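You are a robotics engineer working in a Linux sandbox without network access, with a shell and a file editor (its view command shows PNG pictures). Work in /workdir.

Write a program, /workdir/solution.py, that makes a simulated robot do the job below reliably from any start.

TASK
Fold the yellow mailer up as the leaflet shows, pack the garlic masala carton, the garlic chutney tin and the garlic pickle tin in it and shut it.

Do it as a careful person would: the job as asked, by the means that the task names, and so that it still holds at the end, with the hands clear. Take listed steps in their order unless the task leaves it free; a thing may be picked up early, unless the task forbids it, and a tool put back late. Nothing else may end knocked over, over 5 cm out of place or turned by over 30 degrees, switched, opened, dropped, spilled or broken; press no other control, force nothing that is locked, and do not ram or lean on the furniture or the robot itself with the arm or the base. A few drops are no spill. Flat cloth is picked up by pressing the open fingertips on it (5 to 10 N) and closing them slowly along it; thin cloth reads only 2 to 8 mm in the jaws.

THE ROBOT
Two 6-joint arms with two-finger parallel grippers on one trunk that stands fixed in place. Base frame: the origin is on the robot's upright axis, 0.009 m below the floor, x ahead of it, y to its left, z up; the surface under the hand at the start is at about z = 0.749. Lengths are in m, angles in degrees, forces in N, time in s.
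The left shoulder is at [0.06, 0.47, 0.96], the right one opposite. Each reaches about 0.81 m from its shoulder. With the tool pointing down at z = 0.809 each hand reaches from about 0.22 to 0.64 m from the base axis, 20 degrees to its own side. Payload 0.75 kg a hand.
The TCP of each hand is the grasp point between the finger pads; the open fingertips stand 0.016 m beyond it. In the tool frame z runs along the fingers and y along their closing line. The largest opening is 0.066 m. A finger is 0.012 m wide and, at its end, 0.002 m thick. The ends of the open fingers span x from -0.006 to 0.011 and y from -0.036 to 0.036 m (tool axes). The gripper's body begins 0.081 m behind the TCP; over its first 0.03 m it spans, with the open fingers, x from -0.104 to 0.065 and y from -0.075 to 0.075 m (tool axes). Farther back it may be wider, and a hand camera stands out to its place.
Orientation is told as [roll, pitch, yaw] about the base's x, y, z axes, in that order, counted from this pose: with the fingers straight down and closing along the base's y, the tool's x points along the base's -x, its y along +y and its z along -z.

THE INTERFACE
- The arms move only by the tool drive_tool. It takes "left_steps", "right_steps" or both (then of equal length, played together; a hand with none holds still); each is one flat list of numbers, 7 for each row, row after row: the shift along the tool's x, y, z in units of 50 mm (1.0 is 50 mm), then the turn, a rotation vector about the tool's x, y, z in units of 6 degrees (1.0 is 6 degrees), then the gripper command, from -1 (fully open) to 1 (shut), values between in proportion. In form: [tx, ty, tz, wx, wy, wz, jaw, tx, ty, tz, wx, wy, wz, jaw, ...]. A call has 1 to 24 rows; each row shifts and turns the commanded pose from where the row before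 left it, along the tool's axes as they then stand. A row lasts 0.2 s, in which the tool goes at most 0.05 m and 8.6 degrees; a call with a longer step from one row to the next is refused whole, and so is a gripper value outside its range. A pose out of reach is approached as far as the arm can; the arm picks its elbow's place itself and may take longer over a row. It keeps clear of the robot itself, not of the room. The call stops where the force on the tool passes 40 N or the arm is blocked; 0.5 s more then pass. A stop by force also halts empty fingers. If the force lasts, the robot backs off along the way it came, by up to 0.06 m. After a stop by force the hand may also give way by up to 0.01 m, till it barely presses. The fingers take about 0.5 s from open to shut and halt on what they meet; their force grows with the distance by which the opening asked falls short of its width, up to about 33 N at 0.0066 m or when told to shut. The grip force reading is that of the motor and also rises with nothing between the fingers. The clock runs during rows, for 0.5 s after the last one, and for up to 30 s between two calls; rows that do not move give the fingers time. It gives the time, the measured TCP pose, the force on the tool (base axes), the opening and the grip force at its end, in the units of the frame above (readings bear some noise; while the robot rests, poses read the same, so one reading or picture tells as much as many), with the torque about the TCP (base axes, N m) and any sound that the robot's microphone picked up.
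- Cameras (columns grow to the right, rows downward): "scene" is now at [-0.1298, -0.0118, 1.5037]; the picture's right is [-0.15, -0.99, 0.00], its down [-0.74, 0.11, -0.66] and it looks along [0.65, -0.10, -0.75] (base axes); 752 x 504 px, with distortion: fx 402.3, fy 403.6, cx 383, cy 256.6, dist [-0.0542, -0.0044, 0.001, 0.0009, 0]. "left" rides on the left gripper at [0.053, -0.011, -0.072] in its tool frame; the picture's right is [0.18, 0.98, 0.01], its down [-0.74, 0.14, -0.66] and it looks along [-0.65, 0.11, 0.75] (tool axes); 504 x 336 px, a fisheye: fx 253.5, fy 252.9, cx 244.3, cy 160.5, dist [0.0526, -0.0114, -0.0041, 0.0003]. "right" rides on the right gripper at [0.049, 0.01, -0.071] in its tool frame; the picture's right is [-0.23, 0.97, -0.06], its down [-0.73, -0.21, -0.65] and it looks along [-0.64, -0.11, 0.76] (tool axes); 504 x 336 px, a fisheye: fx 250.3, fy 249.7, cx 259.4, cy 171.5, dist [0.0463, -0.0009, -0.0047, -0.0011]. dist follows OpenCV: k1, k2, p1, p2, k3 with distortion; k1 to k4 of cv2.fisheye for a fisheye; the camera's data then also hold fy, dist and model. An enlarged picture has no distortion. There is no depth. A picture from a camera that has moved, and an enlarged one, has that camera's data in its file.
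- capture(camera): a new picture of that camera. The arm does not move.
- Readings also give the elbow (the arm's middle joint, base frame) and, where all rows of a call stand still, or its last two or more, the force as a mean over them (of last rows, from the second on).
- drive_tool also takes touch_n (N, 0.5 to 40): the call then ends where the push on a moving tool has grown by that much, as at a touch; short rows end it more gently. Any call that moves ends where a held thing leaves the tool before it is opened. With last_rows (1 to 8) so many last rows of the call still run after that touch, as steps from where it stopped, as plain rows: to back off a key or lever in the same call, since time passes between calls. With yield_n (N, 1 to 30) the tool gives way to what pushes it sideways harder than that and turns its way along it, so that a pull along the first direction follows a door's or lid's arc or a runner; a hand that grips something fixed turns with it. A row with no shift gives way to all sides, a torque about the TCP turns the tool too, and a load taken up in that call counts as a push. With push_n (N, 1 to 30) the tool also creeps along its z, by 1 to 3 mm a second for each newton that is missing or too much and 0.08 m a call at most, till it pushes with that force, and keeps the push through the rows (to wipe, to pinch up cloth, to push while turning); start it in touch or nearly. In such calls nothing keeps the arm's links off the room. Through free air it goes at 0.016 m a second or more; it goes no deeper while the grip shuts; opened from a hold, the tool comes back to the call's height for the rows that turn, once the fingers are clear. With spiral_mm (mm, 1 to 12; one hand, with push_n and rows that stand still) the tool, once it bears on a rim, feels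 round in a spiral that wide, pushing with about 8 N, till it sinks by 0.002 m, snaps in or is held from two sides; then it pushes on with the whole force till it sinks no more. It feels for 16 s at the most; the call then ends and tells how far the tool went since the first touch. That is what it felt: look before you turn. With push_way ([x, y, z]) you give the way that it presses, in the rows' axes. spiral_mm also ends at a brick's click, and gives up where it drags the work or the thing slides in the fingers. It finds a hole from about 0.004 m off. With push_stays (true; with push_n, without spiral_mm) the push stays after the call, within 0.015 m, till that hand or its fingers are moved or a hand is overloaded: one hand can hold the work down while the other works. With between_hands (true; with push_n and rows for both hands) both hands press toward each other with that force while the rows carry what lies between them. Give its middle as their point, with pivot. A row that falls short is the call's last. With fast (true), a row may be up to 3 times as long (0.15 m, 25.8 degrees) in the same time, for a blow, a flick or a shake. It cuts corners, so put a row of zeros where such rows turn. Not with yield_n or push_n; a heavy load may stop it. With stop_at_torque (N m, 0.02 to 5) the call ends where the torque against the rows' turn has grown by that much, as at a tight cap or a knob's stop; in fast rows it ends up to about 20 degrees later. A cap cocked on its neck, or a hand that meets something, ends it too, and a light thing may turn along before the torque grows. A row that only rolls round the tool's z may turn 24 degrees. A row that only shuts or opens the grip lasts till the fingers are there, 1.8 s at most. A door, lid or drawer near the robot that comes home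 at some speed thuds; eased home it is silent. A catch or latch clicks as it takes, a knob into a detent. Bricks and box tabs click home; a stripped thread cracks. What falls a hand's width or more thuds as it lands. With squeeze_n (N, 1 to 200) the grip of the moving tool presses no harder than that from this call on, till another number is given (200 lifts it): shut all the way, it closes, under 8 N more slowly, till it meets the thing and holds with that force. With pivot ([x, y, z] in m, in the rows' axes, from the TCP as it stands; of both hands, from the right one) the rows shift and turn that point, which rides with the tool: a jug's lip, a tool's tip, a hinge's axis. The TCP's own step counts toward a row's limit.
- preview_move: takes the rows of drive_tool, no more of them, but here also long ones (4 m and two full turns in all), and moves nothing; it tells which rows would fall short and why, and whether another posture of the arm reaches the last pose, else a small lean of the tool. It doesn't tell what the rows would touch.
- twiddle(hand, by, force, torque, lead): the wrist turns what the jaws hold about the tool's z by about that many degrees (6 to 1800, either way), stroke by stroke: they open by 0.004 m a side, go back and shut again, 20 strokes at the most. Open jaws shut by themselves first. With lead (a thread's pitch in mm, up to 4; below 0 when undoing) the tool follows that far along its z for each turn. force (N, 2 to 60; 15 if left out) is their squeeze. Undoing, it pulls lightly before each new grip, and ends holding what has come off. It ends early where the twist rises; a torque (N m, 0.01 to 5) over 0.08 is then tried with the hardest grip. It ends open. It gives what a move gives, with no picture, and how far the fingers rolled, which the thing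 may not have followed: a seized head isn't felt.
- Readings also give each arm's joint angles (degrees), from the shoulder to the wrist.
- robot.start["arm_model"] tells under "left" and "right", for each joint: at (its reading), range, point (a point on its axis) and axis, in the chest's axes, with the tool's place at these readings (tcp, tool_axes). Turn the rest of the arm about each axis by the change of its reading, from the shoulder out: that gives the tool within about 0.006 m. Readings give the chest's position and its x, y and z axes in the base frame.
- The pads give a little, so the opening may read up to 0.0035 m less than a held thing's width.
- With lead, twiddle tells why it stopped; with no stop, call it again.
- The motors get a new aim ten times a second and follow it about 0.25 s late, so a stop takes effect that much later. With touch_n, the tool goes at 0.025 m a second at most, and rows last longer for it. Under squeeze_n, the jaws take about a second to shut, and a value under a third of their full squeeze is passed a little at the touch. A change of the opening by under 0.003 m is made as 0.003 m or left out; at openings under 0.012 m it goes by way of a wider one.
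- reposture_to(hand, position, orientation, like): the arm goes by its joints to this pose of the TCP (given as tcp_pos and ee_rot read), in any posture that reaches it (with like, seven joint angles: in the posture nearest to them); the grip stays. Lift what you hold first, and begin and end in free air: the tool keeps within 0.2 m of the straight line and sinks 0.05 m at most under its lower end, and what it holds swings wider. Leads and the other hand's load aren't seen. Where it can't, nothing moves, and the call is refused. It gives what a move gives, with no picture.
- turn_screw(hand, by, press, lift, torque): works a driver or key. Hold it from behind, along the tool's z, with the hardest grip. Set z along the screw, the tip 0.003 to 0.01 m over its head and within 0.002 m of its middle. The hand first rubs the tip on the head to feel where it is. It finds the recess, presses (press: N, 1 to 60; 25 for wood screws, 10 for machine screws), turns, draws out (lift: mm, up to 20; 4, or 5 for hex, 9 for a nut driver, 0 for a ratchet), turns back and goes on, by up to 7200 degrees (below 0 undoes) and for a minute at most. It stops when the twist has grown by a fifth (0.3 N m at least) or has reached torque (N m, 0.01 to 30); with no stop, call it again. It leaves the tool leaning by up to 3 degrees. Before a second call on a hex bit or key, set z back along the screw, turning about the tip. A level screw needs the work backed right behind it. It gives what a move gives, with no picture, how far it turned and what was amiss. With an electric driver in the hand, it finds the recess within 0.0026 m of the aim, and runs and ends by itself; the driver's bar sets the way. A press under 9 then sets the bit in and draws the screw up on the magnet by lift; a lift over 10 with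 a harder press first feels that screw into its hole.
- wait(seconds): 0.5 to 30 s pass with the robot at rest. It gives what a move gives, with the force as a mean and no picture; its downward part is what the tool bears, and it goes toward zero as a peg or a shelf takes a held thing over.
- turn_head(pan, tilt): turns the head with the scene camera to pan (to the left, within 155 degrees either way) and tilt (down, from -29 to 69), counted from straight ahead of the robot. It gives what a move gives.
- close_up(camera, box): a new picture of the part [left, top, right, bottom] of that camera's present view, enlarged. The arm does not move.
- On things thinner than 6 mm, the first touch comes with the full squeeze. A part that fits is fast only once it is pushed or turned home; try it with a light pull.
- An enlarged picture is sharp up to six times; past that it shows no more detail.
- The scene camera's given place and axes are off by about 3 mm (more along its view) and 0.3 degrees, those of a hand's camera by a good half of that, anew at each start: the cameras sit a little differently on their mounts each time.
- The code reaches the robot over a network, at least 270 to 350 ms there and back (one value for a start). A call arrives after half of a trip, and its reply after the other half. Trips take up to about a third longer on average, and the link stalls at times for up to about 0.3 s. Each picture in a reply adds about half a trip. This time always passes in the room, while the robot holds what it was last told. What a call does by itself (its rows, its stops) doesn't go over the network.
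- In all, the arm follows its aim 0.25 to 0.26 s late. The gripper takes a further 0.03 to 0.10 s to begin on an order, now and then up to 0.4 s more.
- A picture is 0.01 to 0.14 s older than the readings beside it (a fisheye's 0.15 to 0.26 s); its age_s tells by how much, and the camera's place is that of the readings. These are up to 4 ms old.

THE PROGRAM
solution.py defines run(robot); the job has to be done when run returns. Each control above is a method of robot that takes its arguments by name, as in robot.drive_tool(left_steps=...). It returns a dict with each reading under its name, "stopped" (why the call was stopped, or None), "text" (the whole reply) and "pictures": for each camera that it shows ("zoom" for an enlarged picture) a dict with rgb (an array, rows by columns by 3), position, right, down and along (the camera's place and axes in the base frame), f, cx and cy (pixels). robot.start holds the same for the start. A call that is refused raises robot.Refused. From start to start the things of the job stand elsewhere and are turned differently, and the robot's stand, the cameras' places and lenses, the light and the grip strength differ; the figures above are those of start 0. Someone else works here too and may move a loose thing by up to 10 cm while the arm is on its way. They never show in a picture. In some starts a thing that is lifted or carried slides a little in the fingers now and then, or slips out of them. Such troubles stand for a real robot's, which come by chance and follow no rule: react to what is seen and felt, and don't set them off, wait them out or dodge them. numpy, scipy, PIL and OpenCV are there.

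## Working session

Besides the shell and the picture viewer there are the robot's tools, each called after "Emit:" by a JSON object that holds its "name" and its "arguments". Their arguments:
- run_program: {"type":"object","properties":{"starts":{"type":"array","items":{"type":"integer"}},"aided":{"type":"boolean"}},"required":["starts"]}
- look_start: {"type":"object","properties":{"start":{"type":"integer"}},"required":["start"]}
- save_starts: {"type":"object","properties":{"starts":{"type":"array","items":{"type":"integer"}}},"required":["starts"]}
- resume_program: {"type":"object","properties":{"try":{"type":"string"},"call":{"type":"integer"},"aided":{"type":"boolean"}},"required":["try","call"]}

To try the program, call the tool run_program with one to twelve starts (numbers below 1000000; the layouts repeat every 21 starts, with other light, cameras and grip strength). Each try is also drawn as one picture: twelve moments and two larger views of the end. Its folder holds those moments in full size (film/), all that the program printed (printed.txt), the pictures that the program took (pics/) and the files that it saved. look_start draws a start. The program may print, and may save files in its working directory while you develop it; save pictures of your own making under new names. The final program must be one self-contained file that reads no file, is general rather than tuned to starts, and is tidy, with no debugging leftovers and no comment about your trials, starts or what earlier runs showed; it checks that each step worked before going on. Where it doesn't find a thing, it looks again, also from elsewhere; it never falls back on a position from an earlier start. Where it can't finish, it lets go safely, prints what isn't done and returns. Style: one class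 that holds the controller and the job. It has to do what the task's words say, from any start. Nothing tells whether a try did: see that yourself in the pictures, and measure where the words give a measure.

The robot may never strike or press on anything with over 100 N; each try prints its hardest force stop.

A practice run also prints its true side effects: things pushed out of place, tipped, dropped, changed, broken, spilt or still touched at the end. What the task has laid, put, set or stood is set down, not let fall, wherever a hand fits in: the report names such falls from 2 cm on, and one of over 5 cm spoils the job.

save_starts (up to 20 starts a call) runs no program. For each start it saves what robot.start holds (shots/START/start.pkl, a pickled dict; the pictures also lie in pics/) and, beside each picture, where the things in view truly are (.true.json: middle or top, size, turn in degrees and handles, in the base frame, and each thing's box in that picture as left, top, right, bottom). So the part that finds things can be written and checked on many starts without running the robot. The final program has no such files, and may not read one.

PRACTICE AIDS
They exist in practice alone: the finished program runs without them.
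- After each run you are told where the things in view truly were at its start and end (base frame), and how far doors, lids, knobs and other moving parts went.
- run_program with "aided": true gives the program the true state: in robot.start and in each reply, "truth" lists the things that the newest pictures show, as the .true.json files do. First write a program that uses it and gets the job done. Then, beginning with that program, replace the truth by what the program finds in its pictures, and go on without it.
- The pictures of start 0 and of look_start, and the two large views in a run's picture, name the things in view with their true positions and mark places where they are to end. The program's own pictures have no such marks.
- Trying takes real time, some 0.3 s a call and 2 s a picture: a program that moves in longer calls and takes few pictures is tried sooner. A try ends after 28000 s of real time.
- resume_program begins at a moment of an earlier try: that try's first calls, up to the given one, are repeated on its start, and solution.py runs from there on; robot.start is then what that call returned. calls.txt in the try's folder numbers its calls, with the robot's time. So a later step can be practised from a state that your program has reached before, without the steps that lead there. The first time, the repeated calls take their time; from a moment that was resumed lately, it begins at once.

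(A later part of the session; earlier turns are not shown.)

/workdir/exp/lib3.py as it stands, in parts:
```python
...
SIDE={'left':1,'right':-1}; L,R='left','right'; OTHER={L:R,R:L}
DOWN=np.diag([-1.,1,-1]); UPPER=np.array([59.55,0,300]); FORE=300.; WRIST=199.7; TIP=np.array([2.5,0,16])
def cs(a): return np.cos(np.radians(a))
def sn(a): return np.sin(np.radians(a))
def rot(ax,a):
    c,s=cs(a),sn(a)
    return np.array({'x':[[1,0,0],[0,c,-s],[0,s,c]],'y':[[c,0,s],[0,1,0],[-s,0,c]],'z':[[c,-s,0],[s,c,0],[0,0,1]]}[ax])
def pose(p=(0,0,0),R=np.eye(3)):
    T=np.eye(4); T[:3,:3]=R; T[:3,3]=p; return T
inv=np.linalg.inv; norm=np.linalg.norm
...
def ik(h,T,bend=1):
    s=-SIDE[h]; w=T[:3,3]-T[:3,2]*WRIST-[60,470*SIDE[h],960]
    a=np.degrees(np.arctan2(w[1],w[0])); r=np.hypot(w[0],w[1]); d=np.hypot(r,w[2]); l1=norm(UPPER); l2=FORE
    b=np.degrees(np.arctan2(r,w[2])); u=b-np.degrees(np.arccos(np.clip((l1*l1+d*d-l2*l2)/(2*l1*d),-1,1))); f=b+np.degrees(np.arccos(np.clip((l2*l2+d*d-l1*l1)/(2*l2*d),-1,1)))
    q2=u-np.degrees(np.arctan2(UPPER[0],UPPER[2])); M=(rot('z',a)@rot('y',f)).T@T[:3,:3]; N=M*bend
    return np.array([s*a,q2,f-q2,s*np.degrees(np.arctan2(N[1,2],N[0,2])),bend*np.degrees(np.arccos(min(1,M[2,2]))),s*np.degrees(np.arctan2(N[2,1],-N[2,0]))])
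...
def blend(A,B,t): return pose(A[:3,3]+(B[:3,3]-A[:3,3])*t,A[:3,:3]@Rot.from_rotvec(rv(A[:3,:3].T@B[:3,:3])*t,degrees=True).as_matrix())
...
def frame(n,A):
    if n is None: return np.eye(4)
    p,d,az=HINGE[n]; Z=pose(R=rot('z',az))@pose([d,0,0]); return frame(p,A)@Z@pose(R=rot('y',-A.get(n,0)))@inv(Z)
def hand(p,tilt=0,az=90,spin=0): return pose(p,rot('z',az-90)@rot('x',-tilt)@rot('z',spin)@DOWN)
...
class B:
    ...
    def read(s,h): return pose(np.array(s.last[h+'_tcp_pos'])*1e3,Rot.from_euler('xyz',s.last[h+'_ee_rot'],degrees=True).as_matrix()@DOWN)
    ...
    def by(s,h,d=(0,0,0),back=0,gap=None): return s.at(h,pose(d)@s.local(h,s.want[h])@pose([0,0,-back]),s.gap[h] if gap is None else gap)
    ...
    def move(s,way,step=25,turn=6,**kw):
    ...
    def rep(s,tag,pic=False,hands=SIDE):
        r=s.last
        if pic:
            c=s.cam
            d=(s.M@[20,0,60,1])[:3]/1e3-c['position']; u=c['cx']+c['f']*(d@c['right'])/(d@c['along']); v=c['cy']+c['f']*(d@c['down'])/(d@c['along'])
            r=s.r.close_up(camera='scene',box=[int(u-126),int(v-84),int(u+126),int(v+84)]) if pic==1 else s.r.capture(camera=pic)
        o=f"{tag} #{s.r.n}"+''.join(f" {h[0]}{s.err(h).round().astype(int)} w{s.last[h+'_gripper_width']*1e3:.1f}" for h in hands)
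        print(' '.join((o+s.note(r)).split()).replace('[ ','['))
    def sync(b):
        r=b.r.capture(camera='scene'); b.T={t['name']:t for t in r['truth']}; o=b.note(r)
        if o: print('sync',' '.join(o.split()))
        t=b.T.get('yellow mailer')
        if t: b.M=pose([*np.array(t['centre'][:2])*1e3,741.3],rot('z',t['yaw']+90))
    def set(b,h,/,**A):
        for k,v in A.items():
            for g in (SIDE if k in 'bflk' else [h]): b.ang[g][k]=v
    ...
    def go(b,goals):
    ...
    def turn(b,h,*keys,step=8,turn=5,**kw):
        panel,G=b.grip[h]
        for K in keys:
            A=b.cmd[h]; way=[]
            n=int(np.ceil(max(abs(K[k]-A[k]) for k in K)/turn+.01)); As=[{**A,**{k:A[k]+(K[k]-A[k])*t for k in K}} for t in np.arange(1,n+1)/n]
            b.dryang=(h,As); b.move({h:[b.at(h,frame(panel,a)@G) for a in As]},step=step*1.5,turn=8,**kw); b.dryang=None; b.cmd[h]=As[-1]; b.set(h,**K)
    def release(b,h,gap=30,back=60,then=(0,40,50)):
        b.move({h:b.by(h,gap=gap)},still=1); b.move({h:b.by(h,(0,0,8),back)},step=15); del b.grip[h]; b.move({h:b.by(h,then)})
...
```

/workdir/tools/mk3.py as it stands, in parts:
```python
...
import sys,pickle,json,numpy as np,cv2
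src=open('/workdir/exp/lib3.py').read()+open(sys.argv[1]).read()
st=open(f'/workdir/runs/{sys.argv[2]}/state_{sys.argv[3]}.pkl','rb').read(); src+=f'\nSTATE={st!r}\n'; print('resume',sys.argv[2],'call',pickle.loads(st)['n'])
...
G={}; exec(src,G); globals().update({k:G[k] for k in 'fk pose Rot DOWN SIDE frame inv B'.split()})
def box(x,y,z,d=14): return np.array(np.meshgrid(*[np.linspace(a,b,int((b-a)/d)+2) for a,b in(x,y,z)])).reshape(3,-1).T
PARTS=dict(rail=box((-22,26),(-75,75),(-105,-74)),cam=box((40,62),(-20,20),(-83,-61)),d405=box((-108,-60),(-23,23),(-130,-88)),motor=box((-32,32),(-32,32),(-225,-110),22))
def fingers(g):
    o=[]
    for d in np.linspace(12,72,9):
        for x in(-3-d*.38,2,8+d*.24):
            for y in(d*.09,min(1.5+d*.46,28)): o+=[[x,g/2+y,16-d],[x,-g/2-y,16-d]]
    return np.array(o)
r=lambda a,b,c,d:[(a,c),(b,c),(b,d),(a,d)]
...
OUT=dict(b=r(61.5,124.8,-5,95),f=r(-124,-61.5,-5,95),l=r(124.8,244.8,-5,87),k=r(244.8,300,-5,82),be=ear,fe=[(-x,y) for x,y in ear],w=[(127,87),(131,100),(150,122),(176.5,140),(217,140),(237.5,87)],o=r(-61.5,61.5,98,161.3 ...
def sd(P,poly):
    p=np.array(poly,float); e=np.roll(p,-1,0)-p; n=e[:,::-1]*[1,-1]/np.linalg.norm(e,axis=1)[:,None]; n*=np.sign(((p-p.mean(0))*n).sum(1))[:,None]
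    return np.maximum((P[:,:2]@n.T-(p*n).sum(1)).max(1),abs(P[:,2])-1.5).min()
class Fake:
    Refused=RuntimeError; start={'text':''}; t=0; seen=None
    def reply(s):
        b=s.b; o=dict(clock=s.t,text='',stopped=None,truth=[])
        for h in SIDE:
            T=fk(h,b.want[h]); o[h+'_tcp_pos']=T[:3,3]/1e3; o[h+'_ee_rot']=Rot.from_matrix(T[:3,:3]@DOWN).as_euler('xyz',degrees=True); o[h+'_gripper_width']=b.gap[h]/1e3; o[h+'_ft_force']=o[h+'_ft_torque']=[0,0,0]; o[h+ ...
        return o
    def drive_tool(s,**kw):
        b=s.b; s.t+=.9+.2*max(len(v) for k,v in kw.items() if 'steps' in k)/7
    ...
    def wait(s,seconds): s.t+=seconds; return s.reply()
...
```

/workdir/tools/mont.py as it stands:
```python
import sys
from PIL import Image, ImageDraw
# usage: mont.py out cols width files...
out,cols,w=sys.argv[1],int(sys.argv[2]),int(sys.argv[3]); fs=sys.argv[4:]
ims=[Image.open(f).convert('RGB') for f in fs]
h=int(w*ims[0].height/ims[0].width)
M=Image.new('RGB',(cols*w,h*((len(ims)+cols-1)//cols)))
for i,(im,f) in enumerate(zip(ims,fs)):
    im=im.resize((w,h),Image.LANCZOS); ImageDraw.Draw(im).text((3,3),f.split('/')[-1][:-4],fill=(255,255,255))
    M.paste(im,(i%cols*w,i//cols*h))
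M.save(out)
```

```bash
cd /workdir
cat > tools/geo2.py <<'EOF'
import numpy as np, itertools
G={}; exec(open('/workdir/exp/lib3.py').read(),G); globals().update({k:G[k] for k in 'fk ik pose rot Rot DOWN cs sn SIDE L R TIP frame hand inv'.split()})
s=open('/workdir/tools/mk3.py').read(); exec(s[s.index('def box('):s.index('class Fake')])
def path(Ts,As,X=340,Y=0,yaw=0,bend=1,gap=3,skip=(),show=False):
    M=pose([X,Y,741.3],rot('z',yaw)); m={}; q0=None
    for n,(T,A) in enumerate(zip(Ts,As)):
        Tm=T@pose(-TIP); q=ik(L,M@Tm,bend); parts={k:p@Tm[:3,:3].T+Tm[:3,3] for k,p in {**PARTS,'fing':fingers(gap[n] if np.ndim(gap) else gap)}.items()}; Pm=np.vstack(list(parts.values())); P=Pm@M[:3,:3].T+M[:3,3]
        v=dict(j2=70-q[1],j3=q[2]-20,j5=min(126-q[4],q[4]+105),sing=abs(q[4])-10,roll=175-max(abs(q[3]),abs(q[5])) if q0 is None or abs(q-q0).max()<150 else -50,table=Pm[:,2].min()-2,deck=np.maximum(P[:,0]-178,P[:,2]-833).min()-5,leaf=590-P[:,0].max()); q0=q
        for name,poly in OUT.items():
            if name not in skip and name not in('be','fe'): v[name]=10+min(sd((np.c_[Pm,np.ones(len(Pm))]*[1,s,1,1])@inv(frame(name,A)).T,poly) for s in((1,-1) if name in 'bflkoi' else (1,)))
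        if show: print({k:round(A.get(k,0)) for k in 'lkw'},q.round(),{k:round(x) for k,x in v.items() if x<15})
        for k in v: m[k]=min(m.get(k,99),round(v[k]))
    return m
def between(keys,n=4,base={}):
    keys=[{**base,**k} for k in keys]
    return [{k:a.get(k,0)+(b.get(k,0)-a.get(k,0))*t for k in {*a,*b}} for a,b in zip(keys,keys[1:]) for t in np.arange(n)/n]+[keys[-1]]
TRAY=dict(b=87,f=87,o=90,t=90,i=90,be=90,fe=90)
def pinch(panel,xy,az,spin,keys,n=4,base=TRAY,**k):
    As=between(keys,n,base); return path([frame(panel,A)@hand([*xy,0],90,az,spin) for A in As],As,skip=[panel],**k)
def top(res,n=6):
    for k,m in sorted(res,key=lambda r:sum(np.exp(-v/8) for v in r[1].values()))[:n]: print(k,{a:v for a,v in m.items() if v<22})
EOF
cat > /tmp/s.py <<'EOF'
import sys; sys.path.insert(0,'/workdir/tools')
from geo2 import *
print('wing'); top([((az,sp,be),pinch('w',(203,126),az,sp,[dict(w=0),dict(w=153)],8,bend=be)) for az in range(-10,75,10) for sp in(0,180) for be in(1,-1)])
for X in (340,400):
  print('flap',X); top([((az,sp,be,y),pinch('k',(283,y),az,sp,[dict(k=0,w=90),dict(k=128,w=90),dict(k=75,l=55,w=90)],6,bend=be,X=X)) for az in range(10,65,10) for y in (20,50) for sp in(0,180) for be in(1,-1)])
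EOF
OMP_NUM_THREADS=1 python /tmp/s.py
```

```text
wing
(-10, 0, 1) {'l': 9, 'k': 9}
(0, 0, 1) {'l': 9, 'k': 9}
(10, 0, 1) {'l': 9, 'k': 9}
(20, 0, 1) {'j2': 18, 'j3': 20, 'l': 10, 'k': 9}
(30, 0, 1) {'j2': 9, 'j3': 6, 'j5': 16, 'sing': 20, 'l': 10, 'k': 9}
(0, 180, -1) {'roll': -3, 'l': 10, 'k': 9}
flap 340
(60, 180, 1, 50) {'j2': 17, 'j5': 17, 'sing': 21, 'roll': 1, 'table': -1, 'deck': -39, 'f': 20, 'w': 9, 'o': 18, 'i': 21}
(60, 180, 1, 20) {'j2': 17, 'sing': 17, 'roll': -2, 'table': -1, 'deck': -39, 'f': 9, 'w': 12, 'o': 9, 'i': 9}
(60, 180, -1, 20) {'j2': 17, 'j5': 1, 'sing': 17, 'roll': -50, 'table': -1, 'deck': -39, 'f': 9, 'w': 12, 'o': 9, 'i': 9}
(60, 180, -1, 50) {'j2': 17, 'j5': -4, 'sing': 21, 'roll': -50, 'table': -1, 'deck': -39, 'f': 20, 'w': 9, 'o': 18, 'i': 21}
(60, 0, -1, 20) {'j2': 16, 'j5': 1, 'sing': 17, 'table': -8, 'deck': -52, 'f': 9, 'w': 9, 'o': 9, 'i': 9}
(60, 0, -1, 50) {'j2': 16, 'j5': -4, 'sing': 20, 'table': -8, 'deck': -52, 'f': 12, 'w': 9, 'o': 12, 'i': 13}
flap 400
(60, 180, 1, 50) {'j2': 17, 'roll': 10, 'table': -1, 'deck': 21, 'f': 20, 'w': 9, 'o': 18, 'i': 21}
(60, 180, 1, 20) {'j2': 16, 'sing': 20, 'roll': 7, 'table': -1, 'deck': 21, 'f': 9, 'w': 12, 'o': 9, 'i': 9}
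(60, 0, -1, 50) {'j2': 16, 'j5': 2, 'table': -8, 'deck': 8, 'f': 12, 'w': 9, 'o': 12, 'i': 13}
(60, 0, -1, 20) {'j2': 15, 'j5': 6, 'sing': 19, 'table': -8, 'deck': 8, 'f': 9, 'w': 9, 'o': 9, 'i': 9}
(50, 180, 1, 50) {'j2': 13, 'j5': 17, 'sing': 9, 'roll': -5, 'table': -20, 'deck': -4, 'f': 17, 'w': 10, 'o': 14, 'i': 21}
(50, 0, -1, 20) {'j2': 12, 'j5': 1, 'sing': 6, 'table': -23, 'deck': -7, 'f': 9, 'w': 11, 'o': 10, 'i': 11}
```

```bash
cd /workdir && cat > /tmp/s.py <<'EOF'
import sys; sys.path.insert(0,'/workdir/tools')
from geo2 import *
for K in (100,112,120):
  print('flap',K); top([((az,sp,be,y,X,Y,yaw),pinch('k',(284,y),az,sp,[dict(k=0,w=90),dict(k=K,w=90),dict(k=K-50,l=50,w=90)],4,bend=be,X=X,Y=Y,yaw=yaw)) for az in (30,45,60) for y in (45,) for sp,be in((180,1),(0,-1),(0,1)) for X in(340,380) for Y in (0,) for yaw in(-20,0,20)],4)
EOF
OMP_NUM_THREADS=1 python /tmp/s.py
```

```text
flap 100
(60, 180, 1, 45, 340, 0, -20) {'w': 11}
(60, 180, 1, 45, 380, 0, -20) {'leaf': 14, 'w': 11}
(60, 0, -1, 45, 380, 0, -20) {'leaf': 14, 'w': 11}
(45, 180, 1, 45, 380, 0, -20) {'sing': 20, 'roll': 12, 'leaf': 17, 'w': 11}
flap 112
(60, 180, 1, 45, 340, 0, -20) {'w': 10}
(60, 180, 1, 45, 380, 0, -20) {'leaf': 14, 'w': 10}
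(60, 0, -1, 45, 380, 0, -20) {'j5': 14, 'leaf': 14, 'w': 9, 'o': 21}
(45, 180, 1, 45, 380, 0, -20) {'sing': 20, 'roll': 14, 'leaf': 17, 'f': 12, 'w': 11, 'o': 14, 'i': 17}
flap 120
(60, 180, 1, 45, 340, 0, -20) {'w': 10}
(60, 180, 1, 45, 380, 0, -20) {'leaf': 14, 'w': 10}
(60, 0, -1, 45, 380, 0, -20) {'j2': 21, 'j5': 10, 'table': 21, 'leaf': 14, 'w': 9, 'o': 21}
(45, 180, 1, 45, 380, 0, -20) {'j2': 18, 'sing': 21, 'roll': 16, 'table': 10, 'leaf': 17, 'f': 14, 'w': 11, 'o': 10, 'i': 9}
```

```bash
cd /workdir && cat > /tmp/s.py <<'EOF'
import sys; sys.path.insert(0,'/workdir/tools')
from geo2 import *
for yaw in (0,-8):
  K=115; print('yaw',yaw); top([((az,sp,be,y,X,Y),pinch('k',(286,y),az,sp,[dict(k=0,w=90),dict(k=K,w=90),dict(k=K-45,l=50,w=90)],4,bend=be,X=X,Y=Y,yaw=yaw)) for az in (50,58,66) for y in (25,45,) for sp,be in((180,1),) for X in(340,360) for Y in (0,)],4)
EOF
OMP_NUM_THREADS=1 python /tmp/s.py
```

```text
yaw 0
(66, 180, 1, 45, 360, 0) {'roll': 9, 'deck': 1, 'w': 11}
(66, 180, 1, 25, 360, 0) {'roll': 7, 'deck': 1, 'f': 13, 'w': 10, 'o': 9, 'i': 15}
(66, 180, 1, 45, 340, 0) {'roll': 6, 'deck': -18, 'w': 11}
(66, 180, 1, 25, 340, 0) {'roll': 4, 'deck': -18, 'f': 13, 'w': 10, 'o': 9, 'i': 15}
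yaw -8
(66, 180, 1, 45, 360, 0) {'w': 11}
(66, 180, 1, 45, 340, 0) {'deck': 9, 'w': 11}
(66, 180, 1, 25, 360, 0) {'roll': 21, 'f': 13, 'w': 10, 'o': 9, 'i': 15}
(66, 180, 1, 25, 340, 0) {'roll': 18, 'deck': 6, 'f': 13, 'w': 10, 'o': 9, 'i': 15}
```

```bash
cd /workdir && cat > exp/e18.py <<'EOF'
def spot(h,x,y,yaw): return pose([x,y*SIDE[h],741.3],rot('z',yaw*SIDE[h]))
def ridge(b,g,N=12,tilt=20,x=-20):
    at=lambda z,N=0,dy=0:b.at(g,hand([x,95-tilt/10+dy,z+tilt/12],tilt,spin=-90),50,(0,0,-N))
    b.go({g:(at(130,0,90),1)}); b.move({g:at(90)},free=True); b.move({g:at(76)},free=True); b.move({g:[at(67),at(65,N)]},step=3)
def leave(b,g): b.move({g:[b.by(g,(0,0,15)),b.by(g,(-10,110,60))]})
def wing(b,h):
    b.pinch(h,'w',(203,126),12,1,gap=26,back=45); b.rep('pinched',0,[h]); b.turn(h,dict(w=80)); b.rep('80',1); b.turn(h,dict(w=154)); b.rep('top',1); b.wait(15); b.turn(h,dict(w=92)); b.release(h,gap=24,back=45,then=(0,90,20)); b.sync()
def w1(b,h=L):
    g=OTHER[h]; T=pose([-20,94.7,42],rot('y',-18))@hand([0,0,0])
    b.go({h:(b.at(h,pose([-10,20,60])@T,34),1)}); b.move({h:b.at(h,pose([0,0,40])@T,34)},free=True); b.move({h:b.at(h,T,34)}); b.move({h:b.at(h,T)},still=3)
    M=spot(R,350,0,-14); b.carrying=True; b.move({h:[b.at(h,T,M=blend(b.M,M,t)) for t in (.5,1)]},step=10,turn=3); b.M=M; b.carrying=False
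    b.move({h:b.at(h,T,30)},still=2); b.move({h:[b.by(h,(-8,0,40)),b.by(h,(-20,110,80))]}); b.sync()
    ridge(b,g); b.sync(); wing(b,h)
def w2(b,h=R):
    leave(b,h); ridge(b,OTHER[h],14,32); b.sync(); wing(b,h)
def flap(b,h=R):
    b.pinch(h,'k',(286,50),64,1,spin=180,gap=30,back=60); b.rep('pinched',0,[h]); b.turn(h,dict(k=60)); b.rep('60',1); b.turn(h,dict(k=118)); b.rep('top',1); b.wait(15)
    b.turn(h,dict(k=75,l=15)); b.rep('l15',1)
def lid0(b,h=R):
    for l in (30,45,58): b.turn(h,dict(k=70,l=l)); b.rep(f'l{l}',1)
    b.wait(10); b.turn(h,dict(l=30)); b.release(h,gap=20,back=60,then=(0,60,40)); b.sync(); b.rep('end',1)
STEPS=[w1,w2,flap,lid0]
EOF
export OMP_NUM_THREADS=1; python tools/mk3.py exp/e18.py 046_start3 a2
```

```text
resume 046_start3 call 356
open | pinched | 80 | <l rail-k -1, hands 18> top | <l rail-k -1, hands 18> MARK w1
open | pinched | 80 | <r rail-k -1> top | <r rail-k -1> MARK w2
open | pinched | 60 | top | l15 | MARK flap
l30 | l45 | <r rail table 3, r motor table 4> l58 | end | MARK lid0
time 181
```

```bash
cd /workdir && sed -i "s/b.pinch(h,'w',(203,126),12,1/b.pinch(h,'w',(213,125),0,1/; s/for l in (30,45,58): b.turn(h,dict(k=70/for l in (30,45,56): b.turn(h,dict(k=66/; s/    ridge(b,g); b.sync(); wing/    ridge(b,g,14,32); b.sync(); wing/" exp/e18.py; export OMP_NUM_THREADS=1; python tools/mk3.py exp/e18.py 046_start3 a2
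```

```text
resume 046_start3 call 356
open | pinched | 80 | <l rail-k 4> top | <l rail-k 4> MARK w1
open | pinched | 80 | <r rail-k 1> top | <r rail-k 1> MARK w2
open | pinched | 60 | top | l15 | MARK flap
l30 | l45 | l56 | end | MARK lid0
time 186
```

Emit:
{"name": "resume_program", "arguments": {"try": "046_start3", "call": 356, "aided": true}}

```text
start 3: the program ran to its end; ended at 974 s after 76 calls; force stops 0; side effects: none; picture: runs/047_start3/film.png
truly, at the start (base frame, m): yellow mailer middle [0.341, 0.027, 0.741], turned -94.0 degrees; garlic masala carton middle [0.335, 0.349, 0.75], turned -116.0 degrees; yellow mailer inside top [0.345, 0.027, 0.743], turned -94.0 degrees; garlic chutney tin middle [0.393, -0.288, 0.749], turned -113.0 degrees; garlic pickle tin middle [0.505, -0.345, 0.751], turned 167.0 degrees; yellow mailer left outer wall middle [0.35, 0.157, 0.741], turned to 0.0 degrees (shut 90.0, open 0.0); yellow mailer left wall top middle [0.353, 0.192, 0.741], turned to 0.0 degrees (shut 90.0, open 0.0); yellow mailer left front ear middle [0.258, 0.156, 0.741], turned to -0.0 degrees (shut 90.0, open 0.0); yellow mailer right inner wall middle [0.328, -0.171, 0.741], turned to 0.0 degrees (shut 90.0, open 0.0); yellow mailer right wall top middle [0.33, -0.137, 0.741], turned to 0.0 degrees (shut 90.0, open 0.0); yellow mailer front wall middle [0.249, 0.034, 0.741], turned to 0.0 degrees (shut 90.0, open 0.0); yellow mailer left back ear middle [0.441, 0.143, 0.741], turned to 0.0 degrees (shut 90.0, open 0.0); yellow mailer right outer wall middle [0.332, -0.102, 0.741], turned to 0.0 degrees (shut 90.0, open 0.0); yellow mailer left inner wall middle [0.355, 0.226, 0.741], turned to 0.0 degrees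 (shut 90.0, open 0.0); yellow mailer back wall middle [0.434, 0.021, 0.741], turned to -0.0 degrees (shut 90.0, open 0.0); yellow mailer right front ear middle [0.241, -0.089, 0.741], turned to -0.0 degrees (shut 90.0, open 0.0)
truly, at the end (base frame, m): yellow mailer middle [0.351, -0.006, 0.741], turned -71.0 degrees; garlic masala carton middle [0.335, 0.349, 0.75], turned -116.0 degrees; yellow mailer inside top [0.355, -0.005, 0.743], turned -71.0 degrees; garlic chutney tin middle [0.399, -0.447, 0.749], turned -112.0 degrees; garlic pickle tin middle [0.505, -0.345, 0.751], turned 167.0 degrees; yellow mailer left wall top middle [0.32, 0.084, 0.805], turned to 86.4 degrees (shut 90.0, open 0.0); yellow mailer left front ear middle [0.288, 0.072, 0.772], turned to 89.5 degrees (shut 90.0, open 0.0); yellow mailer left outer wall middle [0.319, 0.087, 0.773], turned to 89.6 degrees (shut 90.0, open 0.0); yellow mailer left inner wall middle [0.321, 0.08, 0.774], turned to 92.9 degrees (shut 90.0, open 0.0); yellow mailer left lid wing middle [0.33, 0.08, 0.843], turned to 86.8 degrees (shut 90.0, open 0.0); yellow mailer left back ear middle [0.352, 0.094, 0.771], turned to 89.6 degrees (shut 90.0, open 0.0); yellow mailer front wall middle [0.292, -0.026, 0.773], turned to 89.5 degrees (shut 90.0, open 0.0); yellow mailer lid middle [0.377, 0.003, 0.855], turned to 31.2 degrees (shut 90.0, open 0.0); yellow mailer back wall middle [0.408, 0.013, 0.773], turned to 91.2 degrees (shut 90.0, open 0.0); yellow mailer tuck flap middle [0.321, -0.017, 0.906], turned to 56.6 degrees (shut 90.0, open 0.0); yellow mailer right lid wing middle [0.387, -0.087, 0.843], turned to 88.6 degrees (shut 90.0, open 0.0)
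truly, parts that move: yellow mailer left outer wall turns from 90 (shut) to 0 (open) degrees: 0 at the start, 0 to 90.4 on the way, 89.6 at the end; yellow mailer left wall top turns from 90 (shut) to 0 (open) degrees: 0 at the start, 0 to 98.7 on the way, 86.4 at the end; yellow mailer left front ear turns from 90 (shut) to 0 (open) degrees: -0 at the start, -0 to 90 on the way, 89.5 at the end; yellow mailer right inner wall turns from 90 (shut) to 0 (open) degrees: 0 at the start, 0 to 86.5 on the way, 86.5 at the end; yellow mailer right wall top turns from 90 (shut) to 0 (open) degrees: 0 at the start, 0 to 92.9 on the way, 92.8 at the end; yellow mailer front wall turns from 90 (shut) to 0 (open) degrees: 0 at the start, 0 to 89.5 on the way, 89.5 at the end; yellow mailer left back ear turns from 90 (shut) to 0 (open) degrees: 0 at the start, 0 to 90 on the way, 89.6 at the end; yellow mailer right outer wall turns from 90 (shut) to 0 (open) degrees: 0 at the start, 0 to 90.1 on the way, 89.6 at the end
sync M[-3 -2 0] y-0
sync M[0 0 6] y-0 t3 b89 f89
open #373 l[0 0 0] w25.5 M[1 0 6] y-0 t3
pinched #375 l[0 0 -2] w1.8 M[1 0 6] y-0 t3
80 #377 l[-8 -2 -4] w2.1 r[-1 8 -3] w49.4 M[-1 0 5] y1 t3 Lw76 l-5
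top #379 l[-12 -2 -6] w3.4 r[-1 7 -3] w49.4 M[-12 6 4] y7 t2 Lw145 l-11 k-20
sync M[-4 1 3] y2 t2 Lw87 l-0 k-6
MARK w1 385
sync M[ 0 -3 0] y0
open #395 r[0 2 0] w26.0 M[0 0 0] y0
pinched #397 r[0 2 -1] w1.8 M[0 0 0] y0
80 #399 l[-1 3 -4] w49.9 r[-1 0 -1] w1.8 M[1 0 0] y0 Rw79
top #401 l[-1 3 -4] w49.9 r[0 2 0] w2.6 M[0 0 0] y-1 l-5 Rw147 k-26
sync M[-1 0 0] y-1 l-1 Rw89 k-11
MARK w2 407
open #410 r[-1 1 -2] w29.9 M[0 0 0] y0
pinched #412 r[2 1 -2] w1.8 M[0 0 0] y0 l-3
60 #414 l[-1 3 -4] w49.9 r[-2 -1 2] w1.8 M[0 0 0] y0 l0 k57
top #416 l[2 4 -5] w50.2 r[-5 -3 3] w2.9 M[19 1 0] y8 l15 Rw90 k95
l15 #419 l[1 4 -6] w50.2 r[2 2 -3] w1.8 M[15 -1 1] y7 l22 Rw89 k64
MARK flap 419
l30 #421 l[-5 11 -19] w49.9 r[6 5 5] w1.8 M[7 -5 2] y4 t2 l26 k66
l45 #423 l[-5 11 -19] w49.9 r[6 6 4] w1.8 M[6 -4 2] y3 t1 l42
l56 #425 l[-5 11 -19] w49.9 r[4 4 4] w1.8 M[7 -3 4] y4 t2
sync M[ 7 -2 0] y4 b91 l31 k57
end #432 l[-4 12 -19] w49.9 r[1 2 0] w19.8 M[0 0 0] y0
MARK lid0 432
```

```bash
cd /workdir && P=$(ls runs/047_start3/pics/*zoom.png | sort -V) && python tools/mont.py v/a.png 2 600 $(echo "$P" | sed -n '4p;6p;10p;11p')
```

```text
(no output)
```

View /workdir/v/a.png

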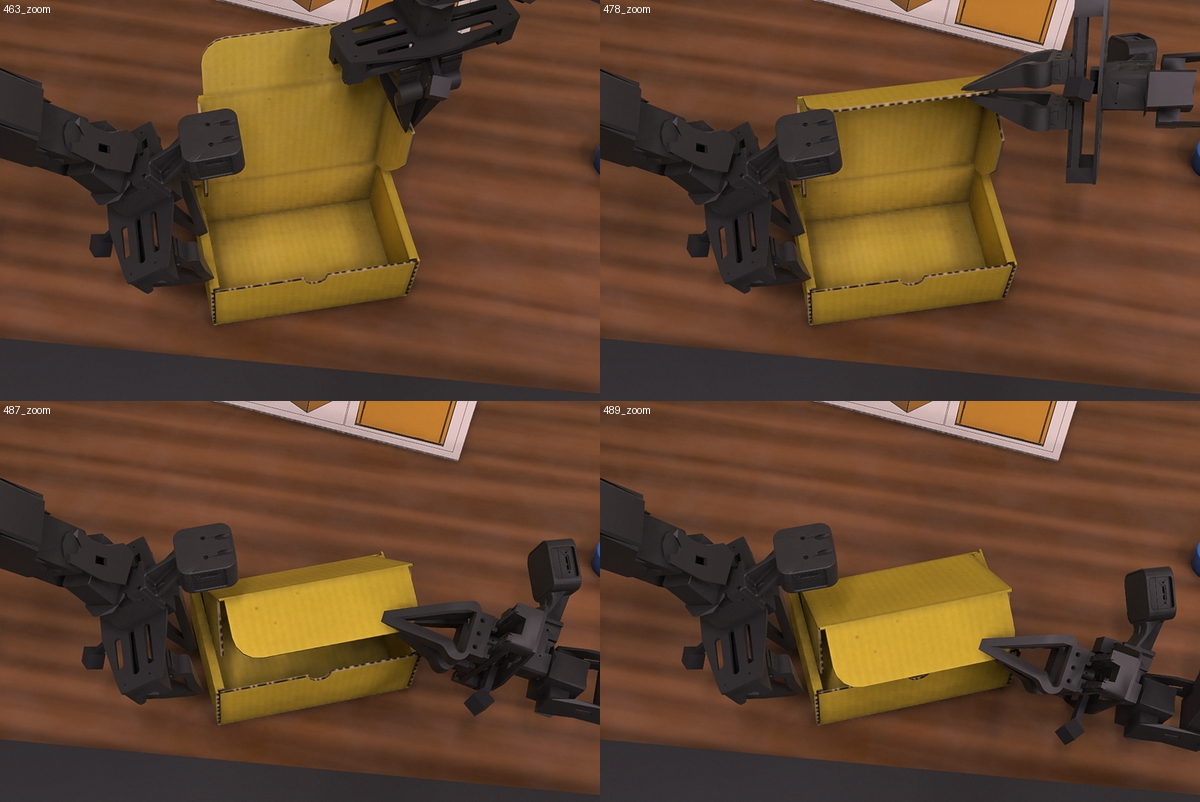

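```bash
cd /workdir
cat >> exp/e18.py <<'EOF'
def cup(b,h,l,k,r=35,s=35,more=0,up=0,N=0,tilt=15):
    A={**b.ang[h],'l':l,'k':k,'b':90}; b.set(h,l=l,k=k)
    p=(frame('l',A)@[244.8-s,0,-1.5,1])[:3]; q=(frame('k',A)@[244.8+r,0,-1.5,1])[:3]
    lean=np.degrees(np.arctan2(q[2]-p[2],p[0]-q[0]))
    return b.at(h,pose((p+q)/2,rot('y',lean))@hand([0,0,up],tilt,spin=-90),min(66,norm(p-q)+more),(0,0,-N))
def shut(b,h=R):
    g=OTHER[h]; b.move({g:[b.by(g,(0,25,10)),b.by(g,(-10,130,90))]}); b.sync()
    l,k=b.ang[h]['l']+b.ang[h]['b']-90,b.ang[h]['k']
    b.go({h:(b.at(h,hand([0,200,230],15,spin=-90),66),1)}); b.move({h:cup(b,h,l,k,up=50,more=8)},free=True); b.move({h:cup(b,h,l,k,up=10,more=4)},free=True); b.move({h:cup(b,h,l,k)},step=4); b.rep('on',1,[h])
    for L2,K2 in((33,75),(35,95),(38,115),(50,115),(62,115),(71,113)):
        b.move({h:[cup(b,h,l+(L2-l)*f,k+(K2-k)*f,N=5) for f in (.25,.5,.75,1)]},step=4); l,k=L2,K2; b.rep(f'{l},{k}',1,[h])
def press(b,h=R):
    def at(l,lean,gap,N=3,s=35):
        p=(frame('l',dict(b=90,l=l))@[244.8-s,0,-1.5,1])[:3]; b.set(h,l=l,k=95); return b.at(h,pose(p,rot('y',lean))@hand([-gap/2,0,0],15,spin=-90),gap,(0,0,-N))
    b.move({h:[at(73,-20,48),at(76,0,60)]},step=4,turn=4); b.rep('76',1,[h])
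    for l,N in((84,4),(90,6),(91,14)): b.move({h:at(l,0,60,N)},step=3); b.rep(f'{l}',1,[h])
    b.move({h:b.by(h,(0,0,30))},step=2); b.move({h:b.by(h,(0,130,80))}); b.rep('free',1,[h]); b.wait(20); b.rep('later',1,[h])
STEPS=[shut,press]
EOF
export OMP_NUM_THREADS=1; python tools/mk3.py exp/e18.py 047_start3 lid0
```

```text
resume 047_start3 call 432
<l sing 15> <r j3 13> <r j3 13, r j2 4> <r j2 3, r j3 13> on | <r j3 22> 33,75 | 35,95 | 38,115 | <r fing-k -1> 50,115 | <r fing-k -1> 62,115 | <r sing 14> 71,113 | MARK shut
<r sing 15, r fing-k -1> 76 | 84 | 90 | 91 | free | later | MARK press
time 63
```

Emit:
{"name": "resume_program", "arguments": {"try": "047_start3", "call": 432, "aided": true}}

```text
start 3: the program ran to its end; ended at 1046 s after 33 calls; force stops 0; side effects: none; picture: runs/048_start3/film.png
truly, at the start (base frame, m): yellow mailer middle [0.341, 0.027, 0.741], turned -94.0 degrees; garlic masala carton middle [0.335, 0.349, 0.75], turned -116.0 degrees; yellow mailer inside top [0.345, 0.027, 0.743], turned -94.0 degrees; garlic chutney tin middle [0.393, -0.288, 0.749], turned -113.0 degrees; garlic pickle tin middle [0.505, -0.345, 0.751], turned 167.0 degrees; yellow mailer left outer wall middle [0.35, 0.157, 0.741], turned to 0.0 degrees (shut 90.0, open 0.0); yellow mailer left wall top middle [0.353, 0.192, 0.741], turned to 0.0 degrees (shut 90.0, open 0.0); yellow mailer left front ear middle [0.258, 0.156, 0.741], turned to -0.0 degrees (shut 90.0, open 0.0); yellow mailer right inner wall middle [0.328, -0.171, 0.741], turned to 0.0 degrees (shut 90.0, open 0.0); yellow mailer right wall top middle [0.33, -0.137, 0.741], turned to 0.0 degrees (shut 90.0, open 0.0); yellow mailer front wall middle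 [0.249, 0.034, 0.741], turned to 0.0 degrees (shut 90.0, open 0.0); yellow mailer left back ear middle [0.441, 0.143, 0.741], turned to 0.0 degrees (shut 90.0, open 0.0); yellow mailer right outer wall middle [0.332, -0.102, 0.741], turned to 0.0 degrees (shut 90.0, open 0.0); yellow mailer left inner wall middle [0.355, 0.226, 0.741], turned to 0.0 degrees (shut 90.0, open 0.0); yellow mailer back wall middle [0.434, 0.021, 0.741], turned to -0.0 degrees (shut 90.0, open 0.0); yellow mailer right front ear middle [0.241, -0.089, 0.741], turned to -0.0 degrees (shut 90.0, open 0.0)
truly, at the end (base frame, m): yellow mailer middle [0.366, -0.007, 0.741], turned -70.0 degrees; garlic masala carton middle [0.335, 0.349, 0.75], turned -116.0 degrees; yellow mailer inside top [0.37, -0.005, 0.743], turned -70.0 degrees; garlic chutney tin middle [0.399, -0.447, 0.749], turned -112.0 degrees; garlic pickle tin middle [0.505, -0.345, 0.751], turned 167.0 degrees; yellow mailer right lid wing middle [0.393, -0.09, 0.819], turned to 88.6 degrees (shut 90.0, open 0.0); yellow mailer tuck flap middle [0.304, -0.029, 0.865], turned to 45.3 degrees (shut 90.0, open 0.0); yellow mailer right wall top middle [0.399, -0.096, 0.804], turned to 92.8 degrees (shut 90.0, open 0.0); yellow mailer lid middle [0.376, -0.003, 0.838], turned to 55.1 degrees (shut 90.0, open 0.0); yellow mailer right outer wall middle [0.4, -0.099, 0.773], turned to 89.6 degrees (shut 90.0, open 0.0); yellow mailer right inner wall middle [0.397, -0.093, 0.773], turned to 86.6 degrees (shut 90.0, open 0.0); yellow mailer left lid wing middle [0.333, 0.075, 0.819], turned to 88.2 degrees (shut 90.0, open 0.0); yellow mailer left wall top middle [0.334, 0.083, 0.805], turned to 86.4 degrees (shut 90.0, open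 0.0); yellow mailer right back ear middle [0.43, -0.085, 0.771], turned to 89.6 degrees (shut 90.0, open 0.0); yellow mailer front wall middle [0.309, -0.027, 0.773], turned to 90.9 degrees (shut 90.0, open 0.0); yellow mailer left front ear middle [0.303, 0.071, 0.771], turned to 89.6 degrees (shut 90.0, open 0.0)
truly, parts that move: yellow mailer left outer wall turns from 90 (shut) to 0 (open) degrees: 0 at the start, 0 to 90 on the way, 89.6 at the end; yellow mailer left wall top turns from 90 (shut) to 0 (open) degrees: 0 at the start, 0 to 86.7 on the way, 86.4 at the end; yellow mailer left front ear turns from 90 (shut) to 0 (open) degrees: -0 at the start, -0 to 89.6 on the way, 89.6 at the end; yellow mailer right inner wall turns from 90 (shut) to 0 (open) degrees: 0 at the start, 0 to 86.6 on the way, 86.6 at the end; yellow mailer right wall top turns from 90 (shut) to 0 (open) degrees: 0 at the start, 0 to 92.9 on the way, 92.8 at the end; yellow mailer front wall turns from 90 (shut) to 0 (open) degrees: 0 at the start, 0 to 91.2 on the way, 90.9 at the end; yellow mailer left back ear turns from 90 (shut) to 0 (open) degrees: 0 at the start, 0 to 89.6 on the way, 89.6 at the end; yellow mailer right outer wall turns from 90 (shut) to 0 (open) degrees: 0 at the start, 0 to 89.6 on the way, 89.6 at the end
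sync M[0 0 0] y0
on #440 r[0 1 -6] w62.9 M[1 0 0] y0 l34
33,75 #442 r[3 5 -10] w57.2 M[14 -2 0] y0 l43 k63
35,95 #444 r[2 2 -8] w49.7 M[23 0 0] y0 l49
38,115 #446 r[0 -1 -7] w40.0 M[31 2 0] y1 l55 k66
50,115 #448 r[-1 -1 -8] w40.0 M[31 2 2] y1 t1 l64
62,115 #450 r[1 1 -9] w39.8 M[30 1 0] y1 Lw89 l74 k62
71,113 #452 r[4 0 -6] w39.8 M[31 1 0] y1 l80
MARK shut 452
76 #454 r[4 -1 -3] w59.8 M[25 3 1] y0 k56
84 #456 r[4 -1 -1] w59.8 M[24 3 0] y0 l86 k49
90 #458 r[6 -2 5] w59.0 M[24 3 0] y0 f91 k38
91 #460 r[6 -1 5] w59.0 M[24 3 0] y0 k30
free #463 r[6 -3 2] w59.8 M[14 -6 0] y1 l55 k45
later #465 r[5 -2 3] w59.8 M[14 -6 0] y1
MARK press 465
```

```bash
cd /workdir
cat > exp/e19.py <<'EOF'
def leave(b,g): b.move({g:[b.by(g,(0,0,15)),b.by(g,(-10,110,60))]})
def grab(b,h,x=-35,lean=26):
    T=pose([x,94.7,42],rot('y',-lean))@hand([0,0,0])
    b.go({h:(b.at(h,pose([-20,60,70])@T,34),1)}); b.move({h:b.at(h,pose([-10,0,40])@T,34)},free=True); b.move({h:b.at(h,T,34)}); b.move({h:b.at(h,T)},still=3); b.move({h:b.at(h,T,0,(0,0,-8))})
def ungrab(b,h): b.move({h:b.by(h)}); b.move({h:b.by(h,gap=30)},still=2); b.move({h:[b.by(h,(-15,0,40)),b.by(h,(-10,140,80))]})
def flap(b,h=R):
    g=OTHER[h]; leave(b,g); b.sync(); grab(b,g); b.sync()
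    b.pinch(h,'k',(287,45),48,1,spin=180,gap=30,back=50); b.rep('pinched',0,[h]); b.turn(h,dict(k=60)); b.rep('60',0); b.turn(h,dict(k=100)); b.rep('top',1); b.wait(10)
    b.turn(h,dict(k=56)); b.release(h,gap=24,back=60,then=(0,30,50)); b.sync()
def cup(b,h,l,k,r=42,up=0,N=0,tilt=15,slack=0,lean=None):
    A={**b.ang[h],'l':l,'k':k}; b.set(h,l=l,k=k); q=(frame('k',A)@[244.8+r,0,-1.5,1])[:3]
    lid=A['b']+l-90; lean=lid if lean is None else lean; gap=min(66,(r*sn(k)+1.5-1.5*cs(k)+slack)/cs(lid-lean))
    return b.at(h,pose(q,rot('y',-lean))@hand([gap/2,0,up],tilt,spin=-90),gap,(0,0,-N))
def vee(b,h=R):
    k=b.ang[h]['k']; l=b.ang[h]['l']
    b.go({h:(b.at(h,hand([0,200,240],15,spin=-90),60),1)}); b.move({h:cup(b,h,l,k,46,up=30,slack=20)},free=True); b.move({h:cup(b,h,l,k,46,up=8,slack=20)},free=True)
    for K2,N,sl in((75,1,10),(95,3,5),(115,4,3),(132,3,0),(147,0,0)):
        b.move({h:[cup(b,h,l,k+(K2-k)*f,np.interp(K2,(95,130),(46,42)),N=N,slack=sl) for f in (.33,.67,1)]},step=4); k=K2; b.rep(f'{k}',1,[h])
    b.wait(10); ungrab(b,OTHER[h]); b.sync()
def shut(b,h=R):
    l,k=0,147; b.set(h,b=90)
    for L2,K2,N in((15,147,8),(30,147,8),(45,145,5),(60,135,4),(72,112,4)):
        b.move({h:[cup(b,h,l+(L2-l)*f,k+(K2-k)*f,N=N,r=np.interp(L2,(45,72),(42,33)),lean=np.interp(l+(L2-l)*f,(0,30,45,72),(0,30,38,36))) for f in (.25,.5,.75,1)]},step=5); l,k=L2,K2; b.rep(f'{l},{k}',1,[h])
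def press(b,h=R):
    def at(l,lean,gap,N=3,s=35):
        p=(frame('l',dict(b=90,l=l))@[244.8-s,0,-1.5,1])[:3]; b.set(h,l=l,k=95); return b.at(h,pose(p,rot('y',lean))@hand([-gap/2,0,0],15,spin=-90),gap,(0,0,-N))
    b.move({h:[at(74,-20,48),at(77,0,60)]},step=4,turn=4); b.rep('76',1,[h])
    for l,N in((84,4),(90,6),(91,14)): b.move({h:at(l,0,60,N)},step=3); b.rep(f'{l}',1,[h])
    b.move({h:b.by(h,(0,0,30))},step=2); b.move({h:b.by(h,(0,130,80))}); b.rep('free',1,[h]); b.wait(20); b.rep('later',1,[h])
STEPS=[flap,vee,shut,press]
EOF
export OMP_NUM_THREADS=1; python - <<'EOF'
import pickle
d=pickle.load(open('/workdir/runs/047_start3/state_w2.pkl','rb')); print(d['done'])
EOF
python tools/mk3.py exp/e19.py 047_start3 w2
```

```text
['prep', 'back0', 'back', 'front0', 'front', 'ears_l', 'ears_r', 's0', 's1', 's2', 's3', 's4', 's5', 's6', 's9', 'a1', 'a2', 'w1', 'w2']
resume 047_start3 call 407
open | pinched | 60 | <l d405-k 0> top | <l d405-k 2> MARK flap
<r j3 13> 75 | 95 | 115 | 132 | 147 | MARK vee
<r fing-l -1, r fing-k -1> 15,147 | <r fing-l -1, r fing-k -1> 30,147 | <r fing-l -1, r fing-k -1> 45,145 | <r fing-k -1, r fing-l -1> 60,135 | <r fing-k -1> 72,112 | MARK shut
76 | 84 | 90 | 91 | free | later | MARK press
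time 142
```

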